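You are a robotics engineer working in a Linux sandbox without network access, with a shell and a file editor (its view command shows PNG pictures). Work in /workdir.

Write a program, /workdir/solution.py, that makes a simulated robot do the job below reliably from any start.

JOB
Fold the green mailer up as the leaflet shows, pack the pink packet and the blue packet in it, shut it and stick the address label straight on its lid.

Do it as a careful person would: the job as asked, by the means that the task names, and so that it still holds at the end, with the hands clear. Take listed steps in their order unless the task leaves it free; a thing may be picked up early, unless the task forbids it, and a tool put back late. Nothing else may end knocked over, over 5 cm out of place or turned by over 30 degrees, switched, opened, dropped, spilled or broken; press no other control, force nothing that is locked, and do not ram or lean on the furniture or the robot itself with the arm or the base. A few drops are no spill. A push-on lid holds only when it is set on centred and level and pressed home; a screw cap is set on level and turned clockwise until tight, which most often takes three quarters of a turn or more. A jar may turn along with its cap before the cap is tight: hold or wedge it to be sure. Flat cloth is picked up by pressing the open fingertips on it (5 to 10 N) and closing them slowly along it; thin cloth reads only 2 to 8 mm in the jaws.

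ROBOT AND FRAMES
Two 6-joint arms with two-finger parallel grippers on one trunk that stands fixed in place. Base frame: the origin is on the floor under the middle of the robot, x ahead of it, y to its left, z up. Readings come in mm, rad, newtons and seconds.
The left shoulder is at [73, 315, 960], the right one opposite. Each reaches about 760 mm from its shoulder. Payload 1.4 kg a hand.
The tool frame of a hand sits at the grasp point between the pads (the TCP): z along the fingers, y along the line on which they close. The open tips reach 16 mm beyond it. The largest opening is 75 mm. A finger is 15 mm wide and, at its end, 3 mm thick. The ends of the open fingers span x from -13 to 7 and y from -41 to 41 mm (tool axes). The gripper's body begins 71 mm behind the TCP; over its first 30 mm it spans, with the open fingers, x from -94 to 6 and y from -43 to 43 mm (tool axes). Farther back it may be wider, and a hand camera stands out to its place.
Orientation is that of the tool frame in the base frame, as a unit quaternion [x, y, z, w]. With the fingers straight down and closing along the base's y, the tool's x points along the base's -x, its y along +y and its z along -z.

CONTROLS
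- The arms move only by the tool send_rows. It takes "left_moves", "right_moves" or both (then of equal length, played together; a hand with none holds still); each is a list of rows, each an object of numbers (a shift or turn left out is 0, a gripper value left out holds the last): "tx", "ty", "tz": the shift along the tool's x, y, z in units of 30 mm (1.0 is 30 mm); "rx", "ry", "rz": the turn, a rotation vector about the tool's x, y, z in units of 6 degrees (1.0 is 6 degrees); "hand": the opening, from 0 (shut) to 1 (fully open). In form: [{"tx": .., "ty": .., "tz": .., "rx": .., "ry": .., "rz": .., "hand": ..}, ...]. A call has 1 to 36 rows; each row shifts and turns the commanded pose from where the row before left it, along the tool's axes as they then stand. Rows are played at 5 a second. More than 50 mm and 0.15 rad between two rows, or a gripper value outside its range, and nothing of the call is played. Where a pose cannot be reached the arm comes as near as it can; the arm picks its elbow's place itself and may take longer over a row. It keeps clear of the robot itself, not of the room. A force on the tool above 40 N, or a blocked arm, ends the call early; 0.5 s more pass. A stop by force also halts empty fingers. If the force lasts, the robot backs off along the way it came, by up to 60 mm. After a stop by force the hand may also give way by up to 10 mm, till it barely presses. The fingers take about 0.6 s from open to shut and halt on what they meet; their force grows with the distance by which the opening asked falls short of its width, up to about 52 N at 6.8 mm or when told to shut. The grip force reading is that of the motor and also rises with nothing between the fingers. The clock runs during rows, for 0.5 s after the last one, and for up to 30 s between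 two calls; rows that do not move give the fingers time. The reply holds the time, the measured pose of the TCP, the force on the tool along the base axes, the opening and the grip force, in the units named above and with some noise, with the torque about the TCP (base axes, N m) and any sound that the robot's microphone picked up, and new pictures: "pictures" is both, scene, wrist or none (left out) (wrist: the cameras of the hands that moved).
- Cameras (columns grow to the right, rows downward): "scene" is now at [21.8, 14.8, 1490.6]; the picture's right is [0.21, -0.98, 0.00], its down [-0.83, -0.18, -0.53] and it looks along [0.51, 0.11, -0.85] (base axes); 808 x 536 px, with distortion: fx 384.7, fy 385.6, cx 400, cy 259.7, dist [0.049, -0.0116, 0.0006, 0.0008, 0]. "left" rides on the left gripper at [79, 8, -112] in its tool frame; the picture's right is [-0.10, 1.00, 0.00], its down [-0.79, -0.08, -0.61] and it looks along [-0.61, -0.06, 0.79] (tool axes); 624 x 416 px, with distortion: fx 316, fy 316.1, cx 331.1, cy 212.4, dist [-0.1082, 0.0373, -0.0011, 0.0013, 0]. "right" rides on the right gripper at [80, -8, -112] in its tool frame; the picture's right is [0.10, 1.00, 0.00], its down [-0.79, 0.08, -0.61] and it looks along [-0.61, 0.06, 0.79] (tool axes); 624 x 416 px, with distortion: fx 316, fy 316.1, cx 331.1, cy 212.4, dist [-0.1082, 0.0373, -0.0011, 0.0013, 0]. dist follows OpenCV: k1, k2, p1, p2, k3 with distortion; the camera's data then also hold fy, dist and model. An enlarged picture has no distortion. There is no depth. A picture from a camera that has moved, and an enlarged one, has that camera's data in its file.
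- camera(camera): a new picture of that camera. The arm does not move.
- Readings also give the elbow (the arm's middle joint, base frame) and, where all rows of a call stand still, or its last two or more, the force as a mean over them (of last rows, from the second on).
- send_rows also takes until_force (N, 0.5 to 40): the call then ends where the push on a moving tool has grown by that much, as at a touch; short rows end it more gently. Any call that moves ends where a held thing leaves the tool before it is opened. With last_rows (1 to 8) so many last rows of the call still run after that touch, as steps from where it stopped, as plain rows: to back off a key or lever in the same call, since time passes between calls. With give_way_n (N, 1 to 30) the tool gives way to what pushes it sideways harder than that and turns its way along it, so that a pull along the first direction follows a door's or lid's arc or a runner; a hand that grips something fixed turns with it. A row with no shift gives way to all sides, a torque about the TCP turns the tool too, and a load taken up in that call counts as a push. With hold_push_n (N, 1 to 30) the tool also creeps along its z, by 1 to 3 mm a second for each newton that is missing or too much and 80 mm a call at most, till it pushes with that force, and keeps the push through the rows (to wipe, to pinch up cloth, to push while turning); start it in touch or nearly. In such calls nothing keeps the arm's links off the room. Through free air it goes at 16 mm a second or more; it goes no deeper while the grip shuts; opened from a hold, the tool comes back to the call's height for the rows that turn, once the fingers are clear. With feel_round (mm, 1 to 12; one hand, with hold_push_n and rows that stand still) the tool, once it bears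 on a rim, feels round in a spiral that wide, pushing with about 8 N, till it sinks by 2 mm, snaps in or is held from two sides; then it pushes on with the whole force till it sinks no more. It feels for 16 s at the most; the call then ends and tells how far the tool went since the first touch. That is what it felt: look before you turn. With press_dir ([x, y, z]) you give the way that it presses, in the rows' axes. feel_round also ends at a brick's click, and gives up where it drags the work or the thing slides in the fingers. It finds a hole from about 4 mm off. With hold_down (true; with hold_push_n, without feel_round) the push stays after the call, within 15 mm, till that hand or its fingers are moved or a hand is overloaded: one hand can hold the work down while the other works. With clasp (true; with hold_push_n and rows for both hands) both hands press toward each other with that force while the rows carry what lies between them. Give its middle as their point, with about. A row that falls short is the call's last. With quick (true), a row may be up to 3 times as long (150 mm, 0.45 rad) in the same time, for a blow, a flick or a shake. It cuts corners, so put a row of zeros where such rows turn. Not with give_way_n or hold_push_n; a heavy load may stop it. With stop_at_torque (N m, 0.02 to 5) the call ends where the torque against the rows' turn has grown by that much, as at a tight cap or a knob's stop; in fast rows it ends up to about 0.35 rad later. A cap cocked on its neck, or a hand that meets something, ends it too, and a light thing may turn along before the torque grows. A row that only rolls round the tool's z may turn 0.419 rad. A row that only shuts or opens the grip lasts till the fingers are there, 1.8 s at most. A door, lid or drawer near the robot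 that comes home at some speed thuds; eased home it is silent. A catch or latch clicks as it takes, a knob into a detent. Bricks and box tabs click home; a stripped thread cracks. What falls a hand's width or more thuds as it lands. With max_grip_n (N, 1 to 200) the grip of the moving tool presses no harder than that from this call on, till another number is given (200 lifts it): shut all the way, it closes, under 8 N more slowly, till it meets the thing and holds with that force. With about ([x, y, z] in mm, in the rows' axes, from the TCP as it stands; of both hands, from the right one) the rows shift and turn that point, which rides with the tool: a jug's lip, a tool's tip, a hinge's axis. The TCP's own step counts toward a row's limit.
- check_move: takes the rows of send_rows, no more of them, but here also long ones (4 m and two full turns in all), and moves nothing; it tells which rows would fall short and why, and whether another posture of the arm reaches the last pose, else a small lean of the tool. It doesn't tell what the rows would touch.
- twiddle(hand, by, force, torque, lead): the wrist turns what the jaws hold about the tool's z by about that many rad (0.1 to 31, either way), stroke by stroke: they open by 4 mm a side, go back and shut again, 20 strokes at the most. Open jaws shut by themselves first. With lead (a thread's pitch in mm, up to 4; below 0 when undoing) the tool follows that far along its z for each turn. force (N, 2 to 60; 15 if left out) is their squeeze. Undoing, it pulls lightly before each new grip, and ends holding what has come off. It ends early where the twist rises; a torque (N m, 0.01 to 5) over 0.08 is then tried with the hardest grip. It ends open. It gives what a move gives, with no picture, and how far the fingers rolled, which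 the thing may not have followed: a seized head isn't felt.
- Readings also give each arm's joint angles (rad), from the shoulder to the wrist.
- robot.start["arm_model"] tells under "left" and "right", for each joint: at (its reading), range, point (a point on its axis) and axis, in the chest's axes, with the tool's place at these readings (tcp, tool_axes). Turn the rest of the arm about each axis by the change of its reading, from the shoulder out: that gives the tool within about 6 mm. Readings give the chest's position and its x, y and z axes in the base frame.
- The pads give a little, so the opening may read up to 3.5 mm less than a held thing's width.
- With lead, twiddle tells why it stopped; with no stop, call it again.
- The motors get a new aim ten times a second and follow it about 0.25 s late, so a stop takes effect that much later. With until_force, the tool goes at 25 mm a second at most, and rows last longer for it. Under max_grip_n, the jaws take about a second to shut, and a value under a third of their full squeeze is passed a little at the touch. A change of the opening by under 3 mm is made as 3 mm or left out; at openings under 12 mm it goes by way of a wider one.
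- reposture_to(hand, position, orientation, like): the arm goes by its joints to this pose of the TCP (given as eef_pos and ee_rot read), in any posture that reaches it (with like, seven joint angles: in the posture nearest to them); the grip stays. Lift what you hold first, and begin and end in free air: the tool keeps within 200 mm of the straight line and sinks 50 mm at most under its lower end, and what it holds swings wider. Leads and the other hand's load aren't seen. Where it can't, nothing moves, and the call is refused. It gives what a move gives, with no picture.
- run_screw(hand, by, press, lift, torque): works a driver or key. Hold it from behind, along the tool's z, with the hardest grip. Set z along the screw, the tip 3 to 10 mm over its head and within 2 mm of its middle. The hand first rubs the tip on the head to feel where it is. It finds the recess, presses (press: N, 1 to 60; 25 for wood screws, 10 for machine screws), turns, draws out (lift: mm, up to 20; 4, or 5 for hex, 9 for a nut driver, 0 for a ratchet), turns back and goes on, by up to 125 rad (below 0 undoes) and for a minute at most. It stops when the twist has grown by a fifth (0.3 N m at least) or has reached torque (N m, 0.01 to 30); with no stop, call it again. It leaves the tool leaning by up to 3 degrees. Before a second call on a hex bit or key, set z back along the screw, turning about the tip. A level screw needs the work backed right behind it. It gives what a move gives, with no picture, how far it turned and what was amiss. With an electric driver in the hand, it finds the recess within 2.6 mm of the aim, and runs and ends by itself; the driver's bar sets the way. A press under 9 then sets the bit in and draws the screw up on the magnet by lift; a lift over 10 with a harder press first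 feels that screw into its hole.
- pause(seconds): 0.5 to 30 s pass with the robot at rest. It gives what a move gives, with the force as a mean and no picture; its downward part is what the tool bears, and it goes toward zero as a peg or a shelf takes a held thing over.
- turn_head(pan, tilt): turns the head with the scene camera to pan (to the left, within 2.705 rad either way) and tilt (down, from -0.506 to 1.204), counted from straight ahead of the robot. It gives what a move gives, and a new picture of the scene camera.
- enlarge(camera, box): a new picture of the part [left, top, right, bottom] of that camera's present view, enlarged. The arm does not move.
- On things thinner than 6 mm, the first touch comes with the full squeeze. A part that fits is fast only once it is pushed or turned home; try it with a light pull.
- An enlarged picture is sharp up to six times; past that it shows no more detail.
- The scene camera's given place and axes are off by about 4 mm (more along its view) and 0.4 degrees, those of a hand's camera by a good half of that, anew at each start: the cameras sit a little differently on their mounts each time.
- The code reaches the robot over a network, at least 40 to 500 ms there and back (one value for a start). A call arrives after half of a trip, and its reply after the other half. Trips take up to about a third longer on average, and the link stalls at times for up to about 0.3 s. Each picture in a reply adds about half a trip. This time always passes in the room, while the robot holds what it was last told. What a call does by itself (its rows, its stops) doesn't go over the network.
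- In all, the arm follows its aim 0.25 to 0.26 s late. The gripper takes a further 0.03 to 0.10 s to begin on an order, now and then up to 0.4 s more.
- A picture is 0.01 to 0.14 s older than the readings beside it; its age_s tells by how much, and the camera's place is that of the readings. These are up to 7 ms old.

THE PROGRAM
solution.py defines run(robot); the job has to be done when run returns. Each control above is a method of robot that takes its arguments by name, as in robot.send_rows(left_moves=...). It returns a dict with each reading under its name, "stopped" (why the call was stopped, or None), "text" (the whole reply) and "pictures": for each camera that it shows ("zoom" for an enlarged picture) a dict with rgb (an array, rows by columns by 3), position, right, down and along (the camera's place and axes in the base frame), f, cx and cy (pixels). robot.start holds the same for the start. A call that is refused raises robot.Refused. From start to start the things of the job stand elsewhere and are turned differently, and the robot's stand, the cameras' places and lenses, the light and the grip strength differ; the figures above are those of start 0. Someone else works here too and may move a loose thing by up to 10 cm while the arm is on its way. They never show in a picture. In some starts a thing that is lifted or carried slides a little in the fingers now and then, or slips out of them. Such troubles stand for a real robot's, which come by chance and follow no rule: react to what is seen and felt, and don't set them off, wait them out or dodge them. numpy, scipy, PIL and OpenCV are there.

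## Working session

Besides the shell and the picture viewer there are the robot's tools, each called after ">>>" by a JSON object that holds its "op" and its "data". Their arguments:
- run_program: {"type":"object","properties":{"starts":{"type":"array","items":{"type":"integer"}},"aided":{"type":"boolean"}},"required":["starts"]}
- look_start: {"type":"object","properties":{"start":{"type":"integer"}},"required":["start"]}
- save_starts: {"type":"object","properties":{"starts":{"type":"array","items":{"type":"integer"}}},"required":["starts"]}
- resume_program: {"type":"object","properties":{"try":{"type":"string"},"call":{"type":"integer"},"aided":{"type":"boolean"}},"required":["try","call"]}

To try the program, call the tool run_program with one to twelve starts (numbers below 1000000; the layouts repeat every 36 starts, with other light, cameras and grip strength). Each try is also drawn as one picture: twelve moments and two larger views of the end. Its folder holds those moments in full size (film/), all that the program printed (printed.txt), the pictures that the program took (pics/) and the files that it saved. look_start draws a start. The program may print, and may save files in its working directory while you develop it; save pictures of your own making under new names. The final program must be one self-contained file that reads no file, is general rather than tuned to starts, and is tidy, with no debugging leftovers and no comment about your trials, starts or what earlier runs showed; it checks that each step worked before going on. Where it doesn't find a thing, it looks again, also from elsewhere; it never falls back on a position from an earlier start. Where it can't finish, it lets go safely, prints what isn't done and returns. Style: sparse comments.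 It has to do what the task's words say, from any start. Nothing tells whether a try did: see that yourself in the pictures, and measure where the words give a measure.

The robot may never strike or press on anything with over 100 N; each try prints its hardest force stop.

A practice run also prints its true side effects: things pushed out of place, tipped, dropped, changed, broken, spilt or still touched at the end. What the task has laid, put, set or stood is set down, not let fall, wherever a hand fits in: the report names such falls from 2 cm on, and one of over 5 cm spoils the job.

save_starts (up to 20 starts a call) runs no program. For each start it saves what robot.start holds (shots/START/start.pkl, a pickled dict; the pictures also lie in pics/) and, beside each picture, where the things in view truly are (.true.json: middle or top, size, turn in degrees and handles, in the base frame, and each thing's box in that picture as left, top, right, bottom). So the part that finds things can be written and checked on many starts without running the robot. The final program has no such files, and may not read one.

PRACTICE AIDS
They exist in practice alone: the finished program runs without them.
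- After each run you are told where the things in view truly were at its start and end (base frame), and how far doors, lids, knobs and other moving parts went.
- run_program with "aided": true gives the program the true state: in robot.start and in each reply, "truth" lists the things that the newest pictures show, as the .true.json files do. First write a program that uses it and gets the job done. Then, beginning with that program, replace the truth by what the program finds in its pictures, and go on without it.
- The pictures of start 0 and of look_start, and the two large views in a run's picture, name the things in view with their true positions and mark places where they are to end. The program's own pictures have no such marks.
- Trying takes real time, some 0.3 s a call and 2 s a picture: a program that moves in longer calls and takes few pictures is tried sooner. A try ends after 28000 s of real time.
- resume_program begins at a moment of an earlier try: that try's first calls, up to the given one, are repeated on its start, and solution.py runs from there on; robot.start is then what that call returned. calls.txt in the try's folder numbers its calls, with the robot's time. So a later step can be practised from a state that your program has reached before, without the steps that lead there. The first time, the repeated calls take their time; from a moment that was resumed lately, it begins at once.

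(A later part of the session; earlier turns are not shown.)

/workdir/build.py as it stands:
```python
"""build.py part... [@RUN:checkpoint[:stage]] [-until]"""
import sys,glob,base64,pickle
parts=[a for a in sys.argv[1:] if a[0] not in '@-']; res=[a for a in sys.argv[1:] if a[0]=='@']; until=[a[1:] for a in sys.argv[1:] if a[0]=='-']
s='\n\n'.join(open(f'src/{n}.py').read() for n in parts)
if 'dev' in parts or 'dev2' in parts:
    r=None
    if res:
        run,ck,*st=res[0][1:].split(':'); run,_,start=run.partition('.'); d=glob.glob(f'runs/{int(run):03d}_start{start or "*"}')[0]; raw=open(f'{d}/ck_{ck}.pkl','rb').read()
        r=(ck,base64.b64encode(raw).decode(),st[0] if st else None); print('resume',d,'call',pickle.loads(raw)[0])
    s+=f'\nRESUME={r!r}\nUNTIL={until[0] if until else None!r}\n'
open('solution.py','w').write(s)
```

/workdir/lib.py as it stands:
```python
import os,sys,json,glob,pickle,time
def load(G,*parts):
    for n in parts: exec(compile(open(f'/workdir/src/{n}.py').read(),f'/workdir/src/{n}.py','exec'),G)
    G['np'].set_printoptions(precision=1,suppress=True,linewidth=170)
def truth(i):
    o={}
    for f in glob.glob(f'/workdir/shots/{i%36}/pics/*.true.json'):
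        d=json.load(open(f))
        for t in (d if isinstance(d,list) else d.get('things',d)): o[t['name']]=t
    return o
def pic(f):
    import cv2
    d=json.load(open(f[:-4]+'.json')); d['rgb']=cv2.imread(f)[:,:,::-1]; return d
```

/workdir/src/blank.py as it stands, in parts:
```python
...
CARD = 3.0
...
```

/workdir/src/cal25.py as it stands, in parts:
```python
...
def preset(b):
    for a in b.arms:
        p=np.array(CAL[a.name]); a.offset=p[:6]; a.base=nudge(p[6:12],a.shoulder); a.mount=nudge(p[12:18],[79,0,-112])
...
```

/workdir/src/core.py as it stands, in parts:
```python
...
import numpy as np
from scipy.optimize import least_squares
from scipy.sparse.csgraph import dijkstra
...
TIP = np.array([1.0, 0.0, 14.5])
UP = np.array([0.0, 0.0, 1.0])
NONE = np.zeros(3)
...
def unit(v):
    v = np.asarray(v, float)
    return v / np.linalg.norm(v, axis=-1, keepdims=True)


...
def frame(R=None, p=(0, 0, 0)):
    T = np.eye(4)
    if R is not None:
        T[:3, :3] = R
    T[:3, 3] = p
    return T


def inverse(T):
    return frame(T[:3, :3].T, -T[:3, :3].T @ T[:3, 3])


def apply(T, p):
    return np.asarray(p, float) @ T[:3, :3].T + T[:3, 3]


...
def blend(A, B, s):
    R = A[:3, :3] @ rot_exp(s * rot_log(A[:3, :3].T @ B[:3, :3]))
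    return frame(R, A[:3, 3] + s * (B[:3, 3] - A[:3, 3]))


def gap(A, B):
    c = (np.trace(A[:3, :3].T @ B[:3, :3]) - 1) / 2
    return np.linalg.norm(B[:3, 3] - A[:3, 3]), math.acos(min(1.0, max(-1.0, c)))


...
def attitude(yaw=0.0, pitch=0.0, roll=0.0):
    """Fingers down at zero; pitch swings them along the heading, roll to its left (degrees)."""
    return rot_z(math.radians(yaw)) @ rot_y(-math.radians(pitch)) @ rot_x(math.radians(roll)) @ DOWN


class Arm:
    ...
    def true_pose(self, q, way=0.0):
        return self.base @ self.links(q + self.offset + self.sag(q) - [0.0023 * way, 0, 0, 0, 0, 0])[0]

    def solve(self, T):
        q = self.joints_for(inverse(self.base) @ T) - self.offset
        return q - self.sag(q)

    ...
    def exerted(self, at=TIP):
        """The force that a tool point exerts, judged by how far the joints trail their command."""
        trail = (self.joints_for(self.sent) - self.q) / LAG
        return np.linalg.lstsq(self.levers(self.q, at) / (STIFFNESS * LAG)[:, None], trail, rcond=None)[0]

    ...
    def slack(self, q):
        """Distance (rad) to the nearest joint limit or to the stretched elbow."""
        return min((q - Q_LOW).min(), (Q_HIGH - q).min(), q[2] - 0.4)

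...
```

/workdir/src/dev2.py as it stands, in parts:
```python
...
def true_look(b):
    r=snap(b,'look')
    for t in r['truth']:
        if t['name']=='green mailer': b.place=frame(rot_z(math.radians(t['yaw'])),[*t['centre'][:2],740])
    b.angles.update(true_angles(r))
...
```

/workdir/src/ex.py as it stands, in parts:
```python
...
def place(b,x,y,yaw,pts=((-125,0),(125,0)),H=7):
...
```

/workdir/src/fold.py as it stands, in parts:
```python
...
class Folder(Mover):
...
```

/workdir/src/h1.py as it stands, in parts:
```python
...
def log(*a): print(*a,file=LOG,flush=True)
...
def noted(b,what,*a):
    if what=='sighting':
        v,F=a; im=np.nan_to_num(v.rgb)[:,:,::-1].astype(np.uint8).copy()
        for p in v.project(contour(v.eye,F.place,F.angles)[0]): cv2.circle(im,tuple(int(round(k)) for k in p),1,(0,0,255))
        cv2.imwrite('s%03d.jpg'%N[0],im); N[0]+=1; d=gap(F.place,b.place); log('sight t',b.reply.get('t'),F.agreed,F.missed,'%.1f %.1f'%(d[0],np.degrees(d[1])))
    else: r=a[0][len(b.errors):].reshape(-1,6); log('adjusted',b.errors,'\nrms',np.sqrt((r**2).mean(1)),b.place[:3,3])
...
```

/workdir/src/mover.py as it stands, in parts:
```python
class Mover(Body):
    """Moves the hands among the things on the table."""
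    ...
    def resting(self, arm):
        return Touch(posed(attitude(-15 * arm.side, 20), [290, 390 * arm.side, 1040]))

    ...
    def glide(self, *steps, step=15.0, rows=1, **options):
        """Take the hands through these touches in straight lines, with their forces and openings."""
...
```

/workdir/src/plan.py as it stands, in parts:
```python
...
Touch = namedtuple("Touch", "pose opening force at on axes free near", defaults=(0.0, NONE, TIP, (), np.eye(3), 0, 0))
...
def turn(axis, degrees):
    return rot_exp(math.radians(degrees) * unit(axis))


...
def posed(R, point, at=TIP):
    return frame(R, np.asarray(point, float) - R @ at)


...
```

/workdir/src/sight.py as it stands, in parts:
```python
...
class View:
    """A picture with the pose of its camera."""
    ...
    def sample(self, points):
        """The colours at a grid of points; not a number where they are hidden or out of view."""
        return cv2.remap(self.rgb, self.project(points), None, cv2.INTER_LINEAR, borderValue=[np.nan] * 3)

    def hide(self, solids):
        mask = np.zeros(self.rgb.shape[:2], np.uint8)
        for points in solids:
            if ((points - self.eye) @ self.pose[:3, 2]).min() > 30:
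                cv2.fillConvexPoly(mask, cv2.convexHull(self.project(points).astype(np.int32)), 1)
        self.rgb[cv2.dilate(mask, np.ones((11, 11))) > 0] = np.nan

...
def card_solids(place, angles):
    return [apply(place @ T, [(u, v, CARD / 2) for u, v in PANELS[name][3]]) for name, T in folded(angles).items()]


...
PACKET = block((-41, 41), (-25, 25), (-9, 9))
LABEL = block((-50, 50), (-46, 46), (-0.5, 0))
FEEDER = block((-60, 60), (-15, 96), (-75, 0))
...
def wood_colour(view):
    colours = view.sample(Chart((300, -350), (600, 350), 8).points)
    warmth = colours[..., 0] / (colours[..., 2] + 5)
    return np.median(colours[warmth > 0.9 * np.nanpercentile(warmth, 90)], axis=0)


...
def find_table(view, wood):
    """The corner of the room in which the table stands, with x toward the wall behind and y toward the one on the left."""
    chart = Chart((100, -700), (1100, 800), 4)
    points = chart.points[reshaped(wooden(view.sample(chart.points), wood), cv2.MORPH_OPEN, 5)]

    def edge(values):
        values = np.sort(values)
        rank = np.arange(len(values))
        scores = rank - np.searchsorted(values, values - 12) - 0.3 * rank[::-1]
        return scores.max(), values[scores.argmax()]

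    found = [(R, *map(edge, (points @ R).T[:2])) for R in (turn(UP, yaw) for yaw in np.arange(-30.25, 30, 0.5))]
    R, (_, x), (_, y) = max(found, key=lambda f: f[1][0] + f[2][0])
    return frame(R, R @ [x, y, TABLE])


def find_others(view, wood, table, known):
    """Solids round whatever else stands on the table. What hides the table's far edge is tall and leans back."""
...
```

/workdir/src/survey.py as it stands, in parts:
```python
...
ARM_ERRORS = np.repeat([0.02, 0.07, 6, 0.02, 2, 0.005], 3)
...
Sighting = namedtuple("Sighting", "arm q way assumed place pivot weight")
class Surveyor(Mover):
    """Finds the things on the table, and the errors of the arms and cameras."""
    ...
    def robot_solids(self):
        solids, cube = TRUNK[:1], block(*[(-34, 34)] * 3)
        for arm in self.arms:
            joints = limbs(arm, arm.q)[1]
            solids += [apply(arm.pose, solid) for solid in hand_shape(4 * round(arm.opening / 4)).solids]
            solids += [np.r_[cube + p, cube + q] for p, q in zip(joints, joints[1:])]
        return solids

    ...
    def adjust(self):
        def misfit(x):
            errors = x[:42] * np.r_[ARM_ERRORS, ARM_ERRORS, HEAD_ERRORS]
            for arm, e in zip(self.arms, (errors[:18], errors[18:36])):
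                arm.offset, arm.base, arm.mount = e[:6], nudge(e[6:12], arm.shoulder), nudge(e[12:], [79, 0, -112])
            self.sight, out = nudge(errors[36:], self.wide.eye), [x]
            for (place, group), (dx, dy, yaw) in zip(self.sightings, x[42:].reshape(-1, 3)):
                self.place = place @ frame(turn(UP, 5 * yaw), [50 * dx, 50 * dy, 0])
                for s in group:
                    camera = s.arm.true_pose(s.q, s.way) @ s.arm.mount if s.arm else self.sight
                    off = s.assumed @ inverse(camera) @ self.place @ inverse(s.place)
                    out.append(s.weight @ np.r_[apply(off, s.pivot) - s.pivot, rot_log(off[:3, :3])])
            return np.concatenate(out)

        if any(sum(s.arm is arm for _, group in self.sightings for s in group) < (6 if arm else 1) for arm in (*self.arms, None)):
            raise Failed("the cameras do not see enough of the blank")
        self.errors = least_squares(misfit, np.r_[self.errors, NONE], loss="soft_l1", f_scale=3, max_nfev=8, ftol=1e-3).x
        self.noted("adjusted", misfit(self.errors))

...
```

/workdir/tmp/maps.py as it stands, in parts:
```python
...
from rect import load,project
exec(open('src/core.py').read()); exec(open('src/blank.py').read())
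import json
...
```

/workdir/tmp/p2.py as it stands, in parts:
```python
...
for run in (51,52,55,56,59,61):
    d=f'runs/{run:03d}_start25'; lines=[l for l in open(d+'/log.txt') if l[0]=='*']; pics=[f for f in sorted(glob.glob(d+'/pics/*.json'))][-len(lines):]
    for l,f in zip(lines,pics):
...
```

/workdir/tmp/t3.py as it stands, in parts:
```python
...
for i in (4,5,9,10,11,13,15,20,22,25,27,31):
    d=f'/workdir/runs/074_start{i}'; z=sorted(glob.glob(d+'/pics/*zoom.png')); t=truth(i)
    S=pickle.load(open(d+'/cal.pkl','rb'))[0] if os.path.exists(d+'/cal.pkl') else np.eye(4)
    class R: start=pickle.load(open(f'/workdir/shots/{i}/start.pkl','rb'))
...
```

View /workdir/tmp/a.png

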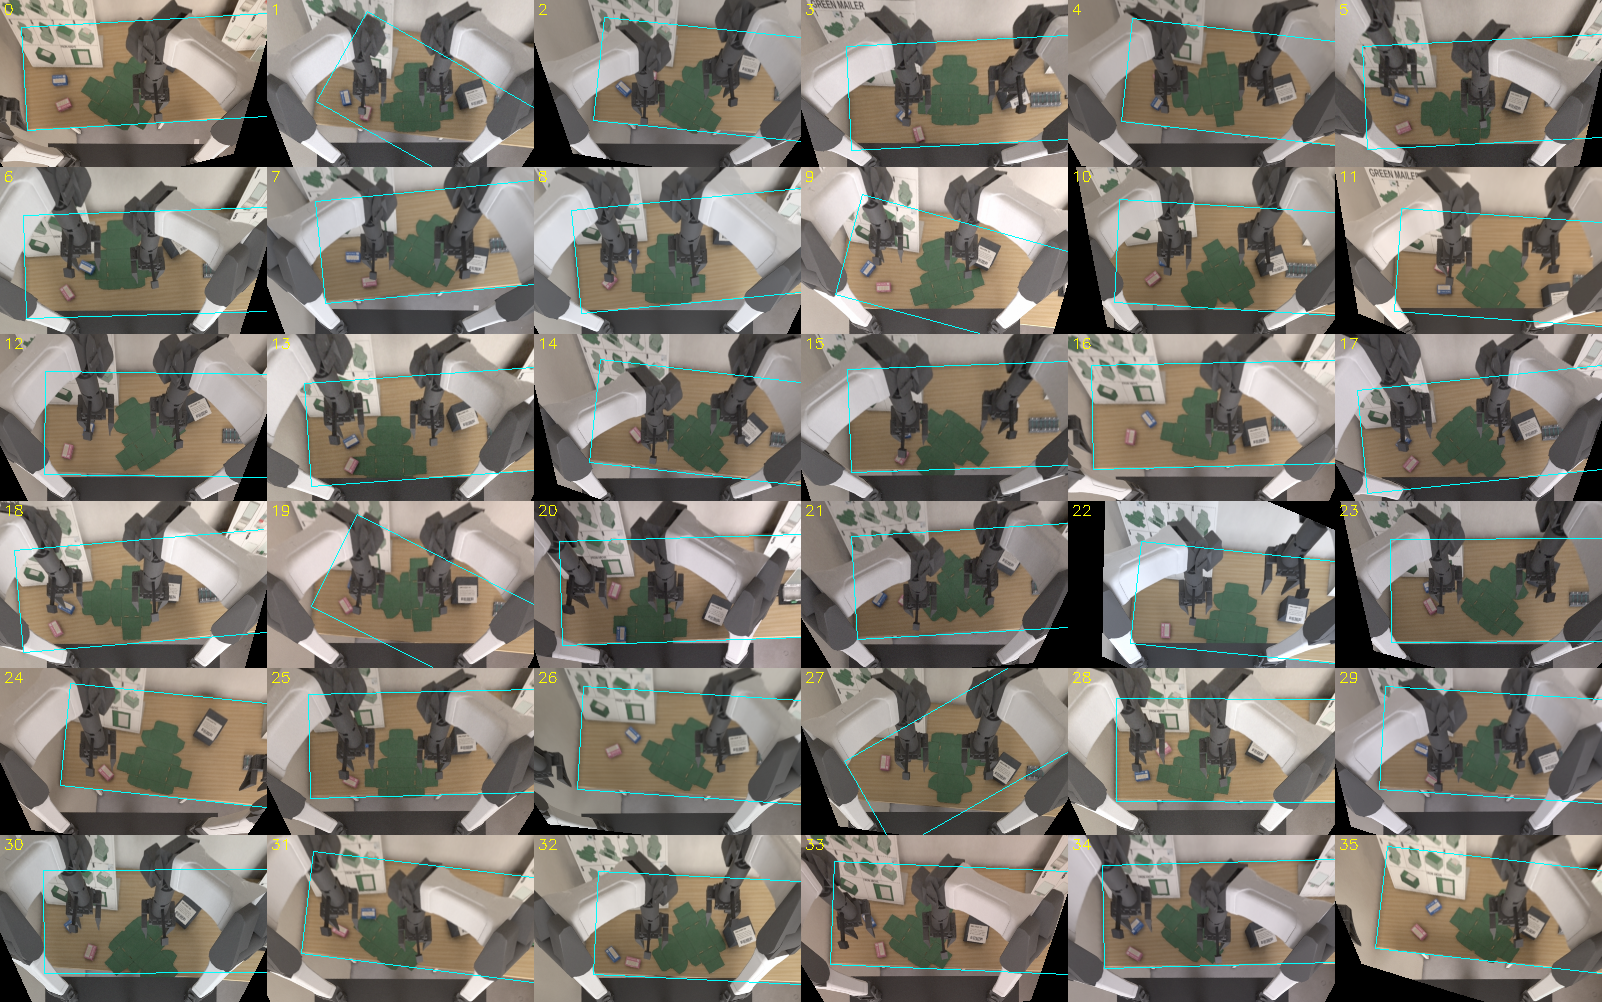

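```bash
cd /workdir && sed -i 's/np.arange(-30.25, 30, 0.5)/np.arange(-12.25, 12.5, 0.5)/' src/sight.py && cat > tmp/t6.py <<'E'
import sys; sys.path.insert(0,'/workdir')
from lib import *
load(globals(),'core','blank','shape','plan','sight','mover','survey','cal25')
for i in (4,25,31):
    d=f'/workdir/runs/074_start{i}'; z=sorted(glob.glob(d+'/pics/*zoom.png')); S=pickle.load(open(d+'/cal.pkl','rb'))[0]
    v=View(pic(z[0]),S); T=find_table(v,wood_colour(v)); v=View(pic(z[2]),S)
    ys=np.arange(-60,100,4.); x=500-T[0,3]; c=v.sample(apply(T,np.c_[0*ys+x-60,ys,0*ys-740])[None])[0,:,0]; print(i,ys[np.argmax(np.diff(c))]+2)
for i in (4,5,9,10,11,15,25,27,31):
    d=f'/workdir/runs/074_start{i}'; print(i,open(d+'/log.txt').read().split('adjusted')[1].replace('\n','').replace('  ',' ').replace('  ',' '))
print(np.array(CAL['left'])/ARM_ERRORS,np.array(CAL['right'])/ARM_ERRORS)
E
python3 tmp/t6.py
```

```text
4 6.0
25 10.0
31 10.0
4  [-0.1 -0.6 0.4 -0.2 -0.4 0.4 -1. 0.8 0.3 0.1 -0.4 0.1 0.7 -0.2 -1.6 -0.2 -0.5 0. -0.2 -0.2 0.4 0.5 -0.2 -0.5 0.9 -0. -0. -0.2 -0.8 -0.2 1. -0.6 -0.1 -0.2 -0.5 0.1 0.1 -0.6 -0.1 -1. 0.7 -0.7 -0.1 -0.2 -0. ] rms [3.4 1.6 0.5 0.5 1.6 1.2 1.2 1.6 1. 1.3 1.2 0.8 0.7 0.8 0.7 0.3 1. 1. 0.7 1.1] [ 504.5 -124.8 740. ]126.3
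5  [ 0.2 -0.2 -0. 0.2 0.6 0.6 -0. -0.1 -0.6 -0.4 -0.4 -0.2 -0.1 -0.3 0.6 -0.6 0. 0. 0.2 -0.4 0.2 -0.4 -0. -0.3 -0.8 -0.4 0.1 -0.3 -0.7 0.2 0.9 0.2 -0.2 0.2 -0.3 -0.1 0.7 0.4 -0.1 0.2 -0.4 0.3 0.1 0.1 0.1] rms [3.4 1.2 0.8 1.7 0.5 0.7 1. 1.3 0.8 1.2 1.1 1.4 1.6 1.1 0.7 0.9 1.3 1.2 1.8] [362.1 -7.3 740. ]123.6
9  [-0.1 0.5 0.3 0.3 0.1 -0.1 1.4 -0.2 -0.3 0. -1.2 0.1 -1. 0.7 0.8 -0.3 -0.5 -0.2 0.1 -0.1 0.3 -0.6 -0. 0.2 -0.4 0. 0.1 -0.2 -0.8 0.1 1.5 -0. -0.3 -0.3 -0.7 0. -0.8 0.1 1. 0.5 -0.2 0.5 -0.1 0. 0. ] rms [1. 0.5 0.4 0.8 0.9 0.8 0.6 0.6 0.6 0.8 0.9 0.7 1.1 1.1 0.4 0.6] [325.9 -75.8 740. ]106.2
10  [-0.2 0. 0.1 0.4 0.1 -0.4 0.6 -0.1 -0.3 0.4 -0.6 0.2 -1.8 0.3 0.2 -0.3 -0.7 -0.1 0.5 -0.2 0.3 -0.6 0.2 -0.5 -0.8 0.1 -0.1 -0.5 -0.9 0.5 -1.6 0.2 -0.2 -0.2 -1.2 -0.1 0.2 -0. 0.1 -0.5 0.1 0.2 -0. -0.1 0. ] rms [1.9 1.2 1.2 0.9 0.8 0.9 0.7 0.8 0.6 1. 0.7 0.8 1.2 1.3 0.8 0.8 0.6 0.5] [ 398.1 -164.4 740. ]136.1
11  [ 0. -0.1 -0.3 0.5 0.2 0.1 0.6 -0.2 0.1 0.1 -0.1 -0. -0.1 -0.2 -0.1 0. -0.2 0. -0.2 0.3 0.3 0.8 -0.1 0.5 1.7 -0.3 -0.4 0.2 -0.7 -0.2 -1. 0.5 0.5 -0.5 -0.1 -0.1 -1.9 0.4 0.3 0. 1.5 -0.3 0.1 -0.2 0. ] rms [6.2 0.8 0.7 1. 1.1 1.4 0.9 0.7 0.8 0.6 0.8 0.8 0.8 1.6 0.9 0.7 0.9] [ 287.3 -128.9 740. ]128.9
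15  [ 0.1 -0.2 -0.1 -0.6 0.4 0. -0.4 -0. -0.2 0. -0.2 -0.1 0.5 -0.1 0.2 -0.1 0.2 0. -0.6 -0.2 -0.1 0. -0.6 0.2 0.6 -0.3 0.4 -0.1 -0.6 -0.6 0.5 0. -0.3 -0.2 -0.1 0. -0.2 0.3 0.1 0.2 0.1 -0. 0. 0. -0.1] rms [1.7 0.8 1. 1.2 2. 1.7 1. 2. 2. 1.1 2.2 2.4 1. 2.8 2.6 1.2 2.3] [ 424.3 -119.3 740. ]140.2
25  [ 0.1 -0.3 0.1 -0.4 -0.3 -0.6 -0.7 0.2 0.1 -0. -0.4 -0.1 -0.1 -0.2 -0.2 0.1 -0.1 0.1 -0.3 0.1 -0.1 0.9 0.6 0.7 1. 0.3 0.2 -0.2 -0.3 -0.3 -0.3 0.1 0. -0. -0.2 0. -0.3 -0.4 0.5 -0.3 -0.2 -0.5 0.1 -0. -0.2] rms [9.2 0.5 0.6 0.9 1.2 0.5 1.5 1. 0.9 1.8 1.9 2.2 1.8 1.9 1.2 2.3 0.8 1.3 1.2] [389. -11.2 740. ]112.0
27  [ 0.1 -0.4 0.2 -0.3 -0.2 0.3 -1. 0.4 0.3 0.3 -0.5 -0.1 0.2 0.7 -0.6 0.1 -0.2 -0.2 -0.1 0.1 0.1 1. 0.3 0.2 1.2 -0.4 0. -0.3 -0.5 -0.1 0.6 -0.4 0.2 0.5 0.2 0.1 -0.1 -0. -0.1 0.1 -0.1 -0.7 -0. 0. -0.1] rms [2.5 0.9 1.6 1.2 0.9 1. 0.9 1. 1.2 1.4 0.9 1.2 1.1 0.7 1.5 1.8 1. 1.6 0.4] [ 529.9 -115.9 740. ]129.5
31  [ 0.2 -0.2 -0. -0. -0. -0.3 -0.1 -0.1 0.2 0.1 -0.3 -0.2 -0. -0. -0.1 0. -0. 0. 0. -0. 0.1 0.3 0.5 -0.5 0.1 -0. -0. -0.2 -0.3 0. 0.1 0.1 0. -0. 0. -0.1 0.1 0.1 0.2 0.1 -0.2 -0. -0. 0. 0. ] rms [2.5 2.1 0.9 1.8 1.7 1.5 1.4 2.6 1.1 2.9 1.7 2. 3.1] [407. 73.5 740. ]113.0
[-0.2  0.7 -0.7 -0.3 -0.4 -0.6 -1.5  0.3 -0.3  0.  -1.   0.2  0.1  0.2 -1.7  0.2 -0.4 -0. ] [ 0.3  0.5  0.3  1.   0.5  0.9  2.6 -0.4 -0.7 -0.  -1.2  0.3  0.4 -0.1 -1.3 -0.4 -1.2  0.1]
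```

```bash
cd /workdir && python3 - <<'E'
s=open('src/survey.py').read()
i=s.index('        self.errors = least_squares'); j=s.index('        self.noted("adjusted"')
s=s[:i]+'''        x = np.r_[self.errors, NONE]
        for _ in range(3):
            start, slopes, weights = misfit(x), approx_fprime(x, misfit, 1e-4), 1
            for _ in range(10):
                step = np.linalg.solve(slopes.T * weights @ slopes, -slopes.T * weights @ start)
                left = ((start + slopes @ step)[len(x):].reshape(-1, 6) ** 2).mean(1)
                weights = np.r_[np.ones(len(x)), np.repeat(1 / (1 + left / 6), 6)]
            x = x + step
        self.errors = x
'''+s[j:]
open('src/survey.py','w').write(s)
s=open('src/core.py').read()
s=s.replace('from scipy.optimize import least_squares','from scipy.optimize import approx_fprime, least_squares')
open('src/core.py','w').write(s)
E
cat > tmp/t7.py <<'E'
import sys; sys.path.insert(0,'/workdir')
from lib import *
load(globals(),'core','blank','shape','plan','sight','mover','survey','cal25')
for i in (4,5,9,10,11,15,25,27,31):
    d=f'/workdir/runs/074_start{i}'; S,e,G=pickle.load(open(d+'/cal.pkl','rb'))
    class R:
        start=pickle.load(open(f'/workdir/shots/{i}/start.pkl','rb'))
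        def turn_head(**k): return {'pictures':{'scene':pic(d+'/pics/001_scene.png')}}
    Surveyor.noted=lambda b,w,r:print(i,np.sqrt((r[45:].reshape(-1,6)**2).mean(1)))
    b=Surveyor(R); b.sightings=[(P,[Sighting(s[0] and getattr(b,s[0]),*s[1:]) for s in g]) for P,g in G]
    t0=time.time(); b.adjust(); print('   ',b.errors[:18],'\n   ',b.errors[18:36],b.errors[36:42],(b.place[:3,3]-truth(i)['green mailer']['centre'])[:2],'%.1f s'%(time.time()-t0))
    if i==25:
        c=Mover(R); preset(c); rng=np.random.default_rng(0)
        for a,k in zip(b.arms,c.arms):
            o=[]
            while len(o)<200:
                q=a.solve(posed(attitude(*rng.uniform([-120,-30,-60],[120,50,60])),rng.uniform([300,-100,745],[500,100,900])))
                if a.slack(q)>0: o.append(apply(a.true_pose(q),TIP)-apply(k.true_pose(q),TIP))
            print('     vs cal25',np.mean(o,0),np.std(o,0))
E
python3 tmp/t7.py; python3 -c "import scipy,numpy,cv2;print(scipy.__version__,numpy.__version__,cv2.__version__)"
```

```text
4 [0.1 0.5 0.5 0.6 1.  0.7 0.9 0.5 0.5 0.7 0.9 0.5 0.5 0.6 0.4 0.4 0.8 0.8 0.5 1. ]
    [-0.1 -0.3  0.4 -0.2 -0.3  0.4 -1.   0.4 -0.3 -0.1 -0.6  0.1  1.2 -0.1 -3.4 -0.4 -0.8  0. ] 
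    [-0.2 -0.2  0.7  0.5 -0.2 -0.5  0.9 -0.1 -0.2 -0.1 -0.9 -0.2  1.4 -0.8 -0.9 -0.4 -0.8  0.2] [ 0.  -0.2  0.2 -1.1  0.9 -0.6] [-5.  -2.6] 0.4 s
5 [0.3 0.7 0.6 1.6 0.3 0.5 0.7 0.6 0.7 0.7 0.8 1.1 1.2 1.6 0.8 0.9 1.2 0.6 0.8]
    [ 0.2 -0.1 -0.3  0.3  0.6  0.6 -0.4 -0.3 -0.5 -0.4 -0.3 -0.2 -0.3 -0.6  1.5 -1.1  0.   0.1] 
    [ 0.1 -0.3  0.1 -0.3 -0.1 -0.3 -1.3 -0.3  0.1 -0.4 -0.6  0.1  1.6  0.2 -0.6  0.3 -1.  -0.1] [ 1.4  0.5  0.4 -0.2  0.5  0.4] [-3.3 -1.5] 0.4 s
9 [0.2 0.4 0.6 0.6 0.8 0.6 0.6 0.6 0.6 0.6 0.6 0.6 0.7 0.8 0.4 0.4]
    [-0.1  0.6  0.4  0.2  0.1 -0.1  1.4  0.1 -0.2 -0.  -1.2  0.1 -1.   0.7  1.2 -0.2 -0.6 -0.2] 
    [ 0.2  0.3  0.2 -0.6 -0.   0.3 -0.5  0.1 -0.2 -0.1 -1.2  0.2  1.9 -0.2 -0.8 -0.4 -1.3  0.1] [-0.8 -0.1  1.   0.8 -0.   0.5] [4.4 2.7] 0.3 s
10 [0.2 1.  1.1 0.5 0.5 0.8 0.5 0.5 0.6 0.7 0.8 0.8 0.9 0.8 0.8 0.8 0.6 0.3]
    [-0.2 -0.4  0.4  0.4  0.1 -0.4  0.6 -0.4 -0.5  0.5 -0.8  0.2 -2.1  0.3  0.8 -0.3 -0.5 -0.1] 
    [ 0.6  0.2  0.3 -0.6  0.2 -0.5 -0.9 -0.3 -0.3 -0.3 -1.1  0.6 -1.6  0.3 -0.7 -0.2 -1.3 -0.1] [ 0.3  0.6 -0.  -1.5  0.3  0.3] [1.3 0.6] 0.3 s
11 [0.3 0.7 0.7 0.8 1.  1.  0.7 0.5 0.4 0.6 0.7 0.5 0.4 0.5 0.8 0.5 0.5]
    [ 0.2 -0.5 -0.2  0.6  0.2  0.2  0.9  0.2 -0.1  0.2 -0.  -0.2  0.  -0.3 -0.2  0.1 -0.5  0.1] 
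    [-0.1  0.2  0.6  0.7 -0.1  0.6  1.7 -0.3 -0.3  0.1 -0.8 -0.1 -1.3  0.5  0.5 -0.9  0.2 -0.1] [-2.1  0.1  1.9  0.6  1.6 -0.2] [-5.3 -0.3] 0.3 s
15 [0.2 0.7 1.1 0.7 0.6 0.8 0.7 0.5 0.8 0.8 0.4 1.  0.8 0.5 0.6 0.6 1.1]
    [ 0.  -0.7 -0.3 -0.5  0.3  0.  -0.7 -0.4 -0.3  0.3 -0.1 -0.   1.3 -0.4  1.2 -0.3  0.   0.1] 
    [-0.3  0.   0.3 -0.1 -0.7  0.4  1.1 -0.9 -0.1 -0.3 -1.  -0.3  1.8 -0.4 -2.6 -0.9 -0.8  0.2] [-0.4  1.1  0.1 -0.6  0.2 -0.5] [ 8.6 -1.6] 0.3 s
25 [0.1 0.5 0.5 0.7 1.  0.5 0.7 0.7 0.5 1.1 1.  1.3 1.6 0.6 0.8 1.1 0.6 1.  0.7]
    [-0.1 -0.2 -0.1 -0.4 -0.3 -0.7 -1.1  0.1 -0.   0.1 -0.5  0.1 -0.3 -0.  -0.8  0.5  0.2  0. ] 
    [ 0.2  0.3  0.3  0.9  0.5  0.9  2.4 -0.1 -0.2 -0.2 -0.9  0.2 -0.3 -0.  -0.6 -0.2 -0.8  0.1] [-1.   0.   0.6  0.4 -0.8 -1.3] [-0.1  0.2] 0.4 s
     vs cal25 [ 0.1 -0.6  2. ] [0.4 0.5 0.7]
     vs cal25 [-0.   0.1  1.5] [0.3 0.4 0.2]
27 [0.2 0.5 1.1 0.5 0.7 0.6 0.6 0.4 0.6 1.  0.8 0.9 0.4 0.7 0.8 1.2 0.8 1.  0.6]
    [ 0.2 -0.2  0.4 -0.3 -0.2  0.3 -0.8  0.2  0.2  0.4 -0.8 -0.2  0.8  1.1 -1.9  0.8 -0.4 -0.4] 
    [ 0.  -0.2  0.4  1.   0.2  0.3  1.8 -0.6 -0.6 -0.7 -0.8  0.   0.8 -0.6 -0.8  0.3  0.2  0.2] [-0.9  0.3 -0.8  0.1 -0.9 -0.8] [-4.8 -5.1] 0.4 s
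31 [0.2 0.5 0.8 0.8 0.7 0.8 0.7 0.4 0.5 0.4 1.  0.7 0.8]
    [ 0.1  0.4  0.  -0.1 -0.1 -0.3 -0.5 -0.6  0.4  0.4 -0.9 -0.1 -0.1 -0.1 -0.9  0.3 -0.1  0.1] 
    [ 0.1  0.1  0.5  0.4  0.5 -0.4  0.5 -0.1 -0.5  0.  -1.2  0.1  0.9  0.7  0.7 -1.  -0.2 -0.3] [-0.   0.6  0.9 -0.4  0.1 -0.3] [-2.3 -4.5] 0.3 s
1.16.1 2.3.5 4.12.0
```

```bash
cd /workdir
sed -n 1,30p src/e12.py | cut -c1-250; grep -l "nudged" runs/0*/log.txt runs/0*/printed.txt | tail -4; d=$(grep -l "nudged" runs/0*/log.txt runs/0*/printed.txt| sort | tail -1); head -40 $d | cut -c1-200
cat > tmp/t8.py <<'E'
import sys; sys.path.insert(0,'/workdir')
from lib import *
load(globals(),'core','blank','shape','plan','sight','mover','survey')
def P(t): return frame(turn(UP,t['yaw']),t['centre'])
TB={}
for i in range(36):
    s=pickle.load(open(f'/workdir/shots/{i}/start.pkl','rb')); v=View(s['pictures']['scene'],np.eye(4)); T=find_table(v,wood_colour(v))
    d=f'/workdir/runs/074_start{i}'; z=sorted(glob.glob(d+'/pics/*zoom.png')); t=truth(i)
    if z:
        class R: start=s
        b=Mover(R)
        for a in b.arms: a.q=a.solve(b.resting(a).pose); a.opening=0
        v=View(pic(z[0]),np.eye(4)); v.hide(Surveyor.robot_solids(b)); wood=wood_colour(v); T=find_table(v,wood)
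        known=card_solids(P(t['green mailer']),{})+[apply(P(t['address label']),np.r_[FEEDER,LABEL])]+[apply(P(t[n+' packet']),PACKET) for n in('pink','blue')]
        print(i,[np.r_[apply(inverse(T),o[o[:,2]==740]).min(0)[:2],apply(inverse(T),o[o[:,2]==740]).max(0)[:2]].round().astype(int).tolist() for o in find_others(v,wood,T,known)])
    TB[i]=T
pickle.dump(TB,open('/workdir/tmp/tables.pkl','wb'))
print({i:(TB[i][:2,3].round().tolist(),round(math.degrees(TB[i][1,0]),1)) for i in (1,19,22)})
E
python3 tmp/t8.py
```

```text
def first(b): b.B=frame(rot_z(-math.pi/2),[390,-8.6,740]); place(b,420,0,-72)
def lift(b):
    L,R=b.arms
    b.swing({L:L.solve(b.B@aimed([-120,20,90],*along(0,35)))})
    edge_lift(b,R,[45,-59,0],[0,-1,0],63.2,[1,0,0],top=32); b.B=true_blank(b)
def front(b):
    L,R=b.arms; B=b.B; b.angles={'front':12}
    o=26; P=np.array([4,o/2,14.5]); al=30
    Rm=aimed([0,0,0],[0,sin(al),-cos(al)],[1,0,0])[:3,:3]@rot_y(-math.radians(28))
    E=lambda v,w:B@frame(Rm,np.array([40,v,w])-Rm@P)
    b.swing({R:R.solve(E(-135,50))},{R:o/75})
    pin(b,L,B@aimed([-18,27,3],*along(-8,43)),20,0)
    b.move(R,E(-130,6)); b.settle(R); show(b,'front',R)
    def A(a):
        s=np.interp(a,[35,60],[8,15])
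        if a+al<90: return -59-63*cos(a)+s*sin(al)-1.5*sin(a),1.5+63*sin(a)-s*cos(al)-1.5*cos(a)
        return -59-(63-s)*cos(a)-1.5*sin(a),1.5+(63-s)*sin(a)-1.5*cos(a)
    b.move(R,E(-118,6),step=4); show(b,'in',R)
    arc(b,R,lambda a:E(*A(a)),[22,35,48,60,72,84,96,108,120,132,142],[0,-59,1.5],[-1,0,0],lambda a:moment(4.7,a,12),P,'front')
    snap(b,'top','right'); b.robot.pause(seconds=30); snap(b,'dwell','right')
    b.push(R,[E(*A(a)) for a in(120,100,80)],[0,0,0],P,step=10,rows=8); b.move(R,E(-90,100)); b.angles['front']=85; show(b,'off',R); snap(b,'off','right'); unpin(b,L,80); b.B=true_blank(b)
def Hd(B,p,el,yaw=0): return B@aimed(p,[cos(el)*cos(yaw),cos(el)*sin(yaw),-sin(el)],[0,-1,0])
def Fk(B,th,u=-70,rho=52): return Hd(B,np.array([u,59,1.5])+turn([1,0,0],th)@[0,rho,-(3+4*sin(th))],np.interp(th,[20,40,90,140],[32,22,22,45]))
FO=74; FP=np.array([3,FO/2,14.5])
def fork(B,p,el,roll):
    z=np.array([cos(el),0,-sin(el)]); R0=aimed([0,0,0],z,[0,-1,0])[:3,:3]; assert R0[2,1]<0
    Rm=turn(z,roll)@R0; return B@frame(Rm,np.array(p)-Rm@FP)
def Fo(B,th): return fork(B,np.array([-75,59,1.5])+turn([1,0,0],th)@[0,52,-2.5],np.interp(th,[30,60,105],[26,20,20]),np.interp(th,[30,60,105],[20,35,60]))
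def under(b):
    L,R=b.arms; B=b.B
runs/029_start25/log.txt
runs/037_start25/log.txt
runs/038_start25/log.txt
dragged left t 7.7 tip [381.  116.1 743.8] err [-2.5 -0.9  2. ] F [2.1 2.6 6.5] X [-1.8 -2.4 -7.4] open 0.0  
dragged right t 7.7 tip [ 447.  -124.8  740.6] err [-20.9  -7.3  -0.8] F [-6.7 -2.9  9.8] X [ 5.5  2.6 -8.9] open 0.0  
blank [408.0, -3.0, 741.0] -79.0
dragged left t 15.6 tip [382.8 117.1 743.3] err [-1.7 -1.3  1.4] F [0.6 3.  9.2] X [ -0.3  -3.7 -10.1] open 0.0  
dragged right t 15.6 tip [ 441.6 -127.5  740.7] err [-19.2  -8.4  -0.7] F [-7.  -2.9 10. ] X [ 5.5  2.7 -9. ] open 0.0  
blank [412.0, -3.0, 742.0] -77.0
== ck lift call 10 t 17.3
nudged right t 34.6 tip [339.7 -64.1 743.5] err [-1.1  0.6  0.2] F [-0.9 -0.9  1.5] X [ 0.9 -0.1 -1.6] open 72.0  
down right t 37.5 tip [332.4 -64.  734.5] err [-8.   0.6 -5.4] F [-1.2  2.3 23.3] X [ -2.7  -1.4 -25.5] open 72.0  
shut right t 43.5 tip [332.4 -63.5 734.9] err [-8.   1.1 -5. ] F [-1.   1.5 23.8] X [ -2.6  -1.5 -26.2] open 71.1  
up right t 47.4 tip [351.  -59.1 747.2] err [  5.5   4.4 -13.4] F [-1.3  0.  22.5] X [ -3.   -0.8 -22.2] open 42.0  
   up [416.0, -2.0, 742.0] -77.0 tilt 0 fwal=11.9
   free [415.0, -2.0, 742.0] -77.0 tilt 0 fwal=11.9
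blank [415.0, -2.0, 742.0] -77.0
== ck front call 32 t 51.3
pin left t 60.5 tip [434.   25.2 741.2] err [-3.3  5.1 -1.1] F [-2.2  2.3 23.4] X [  0.4  -1.5 -22.2] open 0.0  
front right t 63.2 tip [306.8 -63.2 752. ] err [-0.2  0.4 -0.9] F [ 0.3 -0.7  1.3] X [ 2.1  2.3 -4. ] open 26.3  
in right t 64.6 tip [318.4 -60.6 753.4] err [-0.4  0.3  0.4] F [-1.7 -0.4  2.4] X [ 3.6  3.8 -6.7] open 26.3  
F [-0.3  2.4  1.8]
arc35 right t 66.3 tip [327.7 -60.4 766.5] err [-4.5 -2.6 -3.8] F [-2.9 -0.8 -2.9] X [2.5 0.4 0.6] open 26.3  
F [-0.1  1.9  3.8]
arc60 right t 67.9 tip [337.  -61.7 774.4] err [-13.7  -8.  -14.3] F [-3.7 -0.3 -3.7] X [ 2.1 -1.5  5.2] open 26.6  
F [-0.5  2.4  6.1]
arc90 right t 69.6 tip [364.9 -55.1 786.2] err [-9.4 -6.7 -9.8] F [-5.4 -0.8 -2.3] X [ 7.2  2.7 -3.7] open 26.6  
F [-0.4  0.1  6.2]
arc120 right t 71.2 tip [374.2 -58.5 764.8] err [-22.9 -15.1 -25. ] F [-5.8 -0.8  1.6] X [ 5.1  1.1 -2.5] open 26.3  
F [-0.4  0.   4.9]
arc138 right t 72.9 tip [382.4 -58.3 753.5] err [-26.2 -17.6 -27.2] F [-6.3 -3.1  1.1] X [ 5.3  1.5 -1.9] open 26.6  
F [-0.4  0.   2.8]
arc138 right t 73.9 tip [382.9 -57.4 754. ] err [-25.7 -16.7 -26.6] F [-6.3 -2.6  0.3] X [4.  1.1 0.2] open 26.6  
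   top [420.0, -2.0, 741.0] -75.0 tilt 0 fwal=64.8
   dwell [420.0, -2.0, 741.0] -74.0 tilt 0 fwal=64.7
off right t 108.3 tip [346.4 -55.6 848.4] err [ 0.3 -0.9  1.4] F [ 1.7  0.6 -0.6] X [-0.8 -0.6  1.3] open 26.3  
   off [420.0, -2.0, 741.0] -74.0 tilt 0 fwal=34.9
blank [420.0, -2.0, 741.0] -74.0
== ck raise_base call 56 t 111.6
pin left t 117.6 tip [477.4  64.1 741.9] err [-2.   3.9 -0.5] F [-4.   2.4 22.2] X [  1.6  -2.4 -21. ] open 0.0  
pinch right t 125.5 tip [366.2 -40.6 769.5] err [1.3 0.6 0.5] F [ 1.4  0.2 -1.3] X [-0.4 -0.9  1.7] open 0.0  
F [-0.1  0.1  0.3]
arc20 right t 127.1 tip [380.  -34.2 815. ] err [4.5 3.7 5.2] F [-3.1 -0.7  0.9] X [-0.5 -0.4  0.9] open 0.0  
4 [[-234, -448, -27, -25], [-418, -1262, -357, -1079]]
5 [[-265, -448, -26, -25], [-221, -1440, -25, -1170], [-417, -1261, -325, -1076], [-429, -1422, -401, -1373]]
9 [[-255, -455, -26, -25], [-416, -1256, -324, -1067], [-156, -1203, -27, -1160]]
10 [[-282, -535, -27, -26], [-219, -1296, -26, -1166], [-416, -1260, -326, -1076], [-422, -1366, -348, -1303]]
11 [[-267, -452, -26, -25], [-422, -1234, -329, -1071]]
13 [[-230, -455, -26, -25], [-222, -1378, -27, -1168], [-417, -1190, -324, -1076]]
15 [[-280, -453, -27, -25], [-220, -1319, -27, -1167], [-419, -1160, -326, -1076]]
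20 [[-227, -446, -25, -25], [-219, -1446, -26, -1164], [-417, -1258, -321, -1072]]
25 [[-231, -456, -27, -27], [-218, -1351, -28, -1159], [-412, -1209, -318, -1068]]
27 [[-232, -456, -26, -25], [-416, -1264, -325, -1072], [-158, -1226, -25, -1167], [-373, -1320, -335, -1281]]
31 [[-275, -468, -25, -25], [-218, -1298, -26, -1161], [-412, -1252, -317, -1070], [-414, -1379, -360, -1306]]
{1: ([910.0, 460.0], -5.7), 19: ([875.0, 477.0], -5.7), 22: ([811.0, 363.0], -5.7)}
```

```bash
cd /workdir && cat > src/h2.py <<'E'
def run(robot):
    b=Folder(robot); preset(b); b.cam={k:np.array(v) for k,v in CAM25.items()}
    b.place=frame(turn(UP,-90),[390,-9,740]); true_look(b)
    def hands(P,holds,opening,H=0,to=None,w=0):
        o={}
        for a,h in zip(b.arms,holds):
            p=apply(P,[*h,CARD+1+w]); d=p-a.shoulder; R=attitude(math.degrees(math.atan2(d[1],d[0])),np.interp(np.hypot(*d[:2]),[430,650],[10,50]))
            f=NONE if not H else H*(0.5*unit(to[a])-UP) if to else -H*UP
            o[a]=Touch(posed(R,p),opening,f)
        return o
    for holds,op in ((((-120,0),(120,0)),0),(((-70,-30),(55,150)),0),(((-150,0),(150,0)),0),(((-120,0),(120,0)),50)):
      for H in (3,6,12):
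        for x,y,yaw in ((450,20,-110),(400,-20,-90)):
            A=b.place; B=frame(turn(UP,yaw),[x,y,740]); to={a:apply(B,[*h,0])-apply(A,[*h,0]) for a,h in zip(b.arms,holds)}
            b.glide(hands(A,holds,op,w=30),step=30); b.glide(hands(A,holds,op),hands(A,holds,op,H),rows=3)
            p0={a:apply(a.pose,TIP) for a in b.arms}
            b.glide(hands(A,holds,op,H,to),*[hands(blend(A,B,s),holds,op,H,to) for s in np.linspace(.1,1,10)])
            p1={a:apply(a.pose,TIP) for a in b.arms}; F={a:a.exerted() for a in b.arms}
            b.glide(hands(B,holds,op,H),hands(B,holds,op),hands(B,holds,op,w=30),rows=2); true_look(b)
            log(holds[1],op,H,'off',(b.place-B)[:2,3],'%.0f'%math.degrees(gap(b.place,B)[1]),*['| z %.1f lag %.0f slip %.0f F %.1f/%.1f'%(p1[a][2]-740,np.linalg.norm((p1[a]-apply(B,[*h,0]))[:2]),np.linalg.norm((apply(inverse(A),p0[a])-apply(inverse(b.place),p1[a]))[:2]),np.hypot(*F[a][:2]),-F[a][2]) for a,h in zip(b.arms,holds)])
E
python3 build.py core blank shape plan mover fold dev2 cal25 h2
```

```text
(no output)
```

>>> {"op": "run_program", "data": {"starts": [25], "aided": true}}

```text
start 25: the program ran to its end; ended at 192 s after 121 calls; force stops 0; side effects: none; picture: runs/075_start25/film.png
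truly, at the start (base frame, mm): green mailer middle [390.0, -9.0, 742.0], turned -90.0 degrees; pink packet middle [367.0, 291.0, 749.0], turned -114.0 degrees; green mailer inside top [394.0, -9.0, 743.0], turned -90.0 degrees; blue packet middle [596.0, 221.0, 749.0], turned 99.0 degrees; address label middle [543.0, -362.0, 815.0], turned -86.0 degrees; green mailer right front ear middle [301.0, -120.0, 742.0], turned to -0.0 degrees (shut 90.0, open 0.0); green mailer right outer wall middle [390.0, -129.0, 742.0], turned to 0.0 degrees (shut 90.0, open 0.0); green mailer right wall top middle [390.0, -163.0, 742.0], turned to -0.0 degrees (shut 90.0, open 0.0); green mailer right inner wall middle [390.0, -198.0, 742.0], turned to -0.0 degrees (shut 90.0, open 0.0); green mailer front wall middle [300.0, -9.0, 742.0], turned to -0.0 degrees (shut 90.0, open 0.0); green mailer left front ear middle [301.0, 102.0, 742.0], turned to 0.0 degrees (shut 90.0, open 0.0); green mailer right back ear middle [479.0, -120.0, 742.0], turned to -0.0 degrees (shut 90.0, open 0.0); green mailer left wall top middle [390.0, 146.0, 742.0], turned to -0.0 degrees (shut 90.0, open 0.0); green mailer left outer wall middle [390.0, 111.0, 742.0], turned to 0.0 degrees (shut 90.0, open 0.0); green mailer left inner wall middle [390.0, 181.0, 742.0], turned to -0.0 degrees (shut 90.0, open 0.0); green mailer back wall middle [481.0, -8.0, 742.0], turned to -0.1 degrees (shut 90.0, open 0.0)
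truly, at the end (base frame, mm): green mailer middle [410.0, -16.0, 742.0], turned -97.0 degrees; pink packet middle [367.0, 291.0, 749.0], turned -114.0 degrees; green mailer inside top [414.0, -16.0, 743.0], turned -97.0 degrees; blue packet middle [596.0, 221.0, 749.0], turned 99.0 degrees; address label middle [543.0, -362.0, 815.0], turned -86.0 degrees; green mailer right outer wall middle [395.0, -135.0, 741.0], turned to -0.0 degrees (shut 90.0, open 0.0); green mailer left outer wall middle [425.0, 103.0, 741.0], turned to -0.0 degrees (shut 90.0, open 0.0); green mailer right wall top middle [391.0, -169.0, 742.0], turned to 0.0 degrees (shut 90.0, open 0.0); green mailer left wall top middle [429.0, 138.0, 742.0], turned to 0.3 degrees (shut 90.0, open 0.0); green mailer right inner wall middle [386.0, -203.0, 742.0], turned to 0.2 degrees (shut 90.0, open 0.0); green mailer left front ear middle [335.0, 106.0, 742.0], turned to 0.0 degrees (shut 90.0, open 0.0); green mailer left inner wall middle [433.0, 172.0, 742.0], turned to 0.1 degrees (shut 90.0, open 0.0); green mailer right back ear middle [485.0, -137.0, 742.0], turned to 0.1 degrees (shut 90.0, open 0.0); green mailer right front ear middle [308.0, -115.0, 742.0], turned to 0.0 degrees (shut 90.0, open 0.0); green mailer left back ear middle [512.0, 84.0, 742.0], turned to 0.2 degrees (shut 90.0, open 0.0); green mailer front wall middle [320.0, -4.0, 742.0], turned to 0.1 degrees (shut 90.0, open 0.0)
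truly, parts that move: green mailer right front ear turns from 90 (shut) to 0 (open) degrees: -0 at the start, -0 to -0 on the way, 0 at the end; green mailer right outer wall turns from 90 (shut) to 0 (open) degrees: 0 at the start, 0 to 0 on the way, -0 at the end; green mailer right wall top turns from 90 (shut) to 0 (open) degrees: -0 at the start, -0.2 to 0.3 on the way, 0 at the end; green mailer right inner wall turns from 90 (shut) to 0 (open) degrees: -0 at the start, -0 to 0.2 on the way, 0.2 at the end; green mailer front wall turns from 90 (shut) to 0 (open) degrees: -0 at the start, -0 to 0.1 on the way, 0.1 at the end; green mailer left front ear turns from 90 (shut) to 0 (open) degrees: 0 at the start, 0 to 0 on the way, 0 at the end; green mailer right back ear turns from 90 (shut) to 0 (open) degrees: -0 at the start, -0 to 0.1 on the way, 0.1 at the end; green mailer left wall top turns from 90 (shut) to 0 (open) degrees: -0 at the start, -0.1 to 0.3 on the way, 0.3 at the end
```

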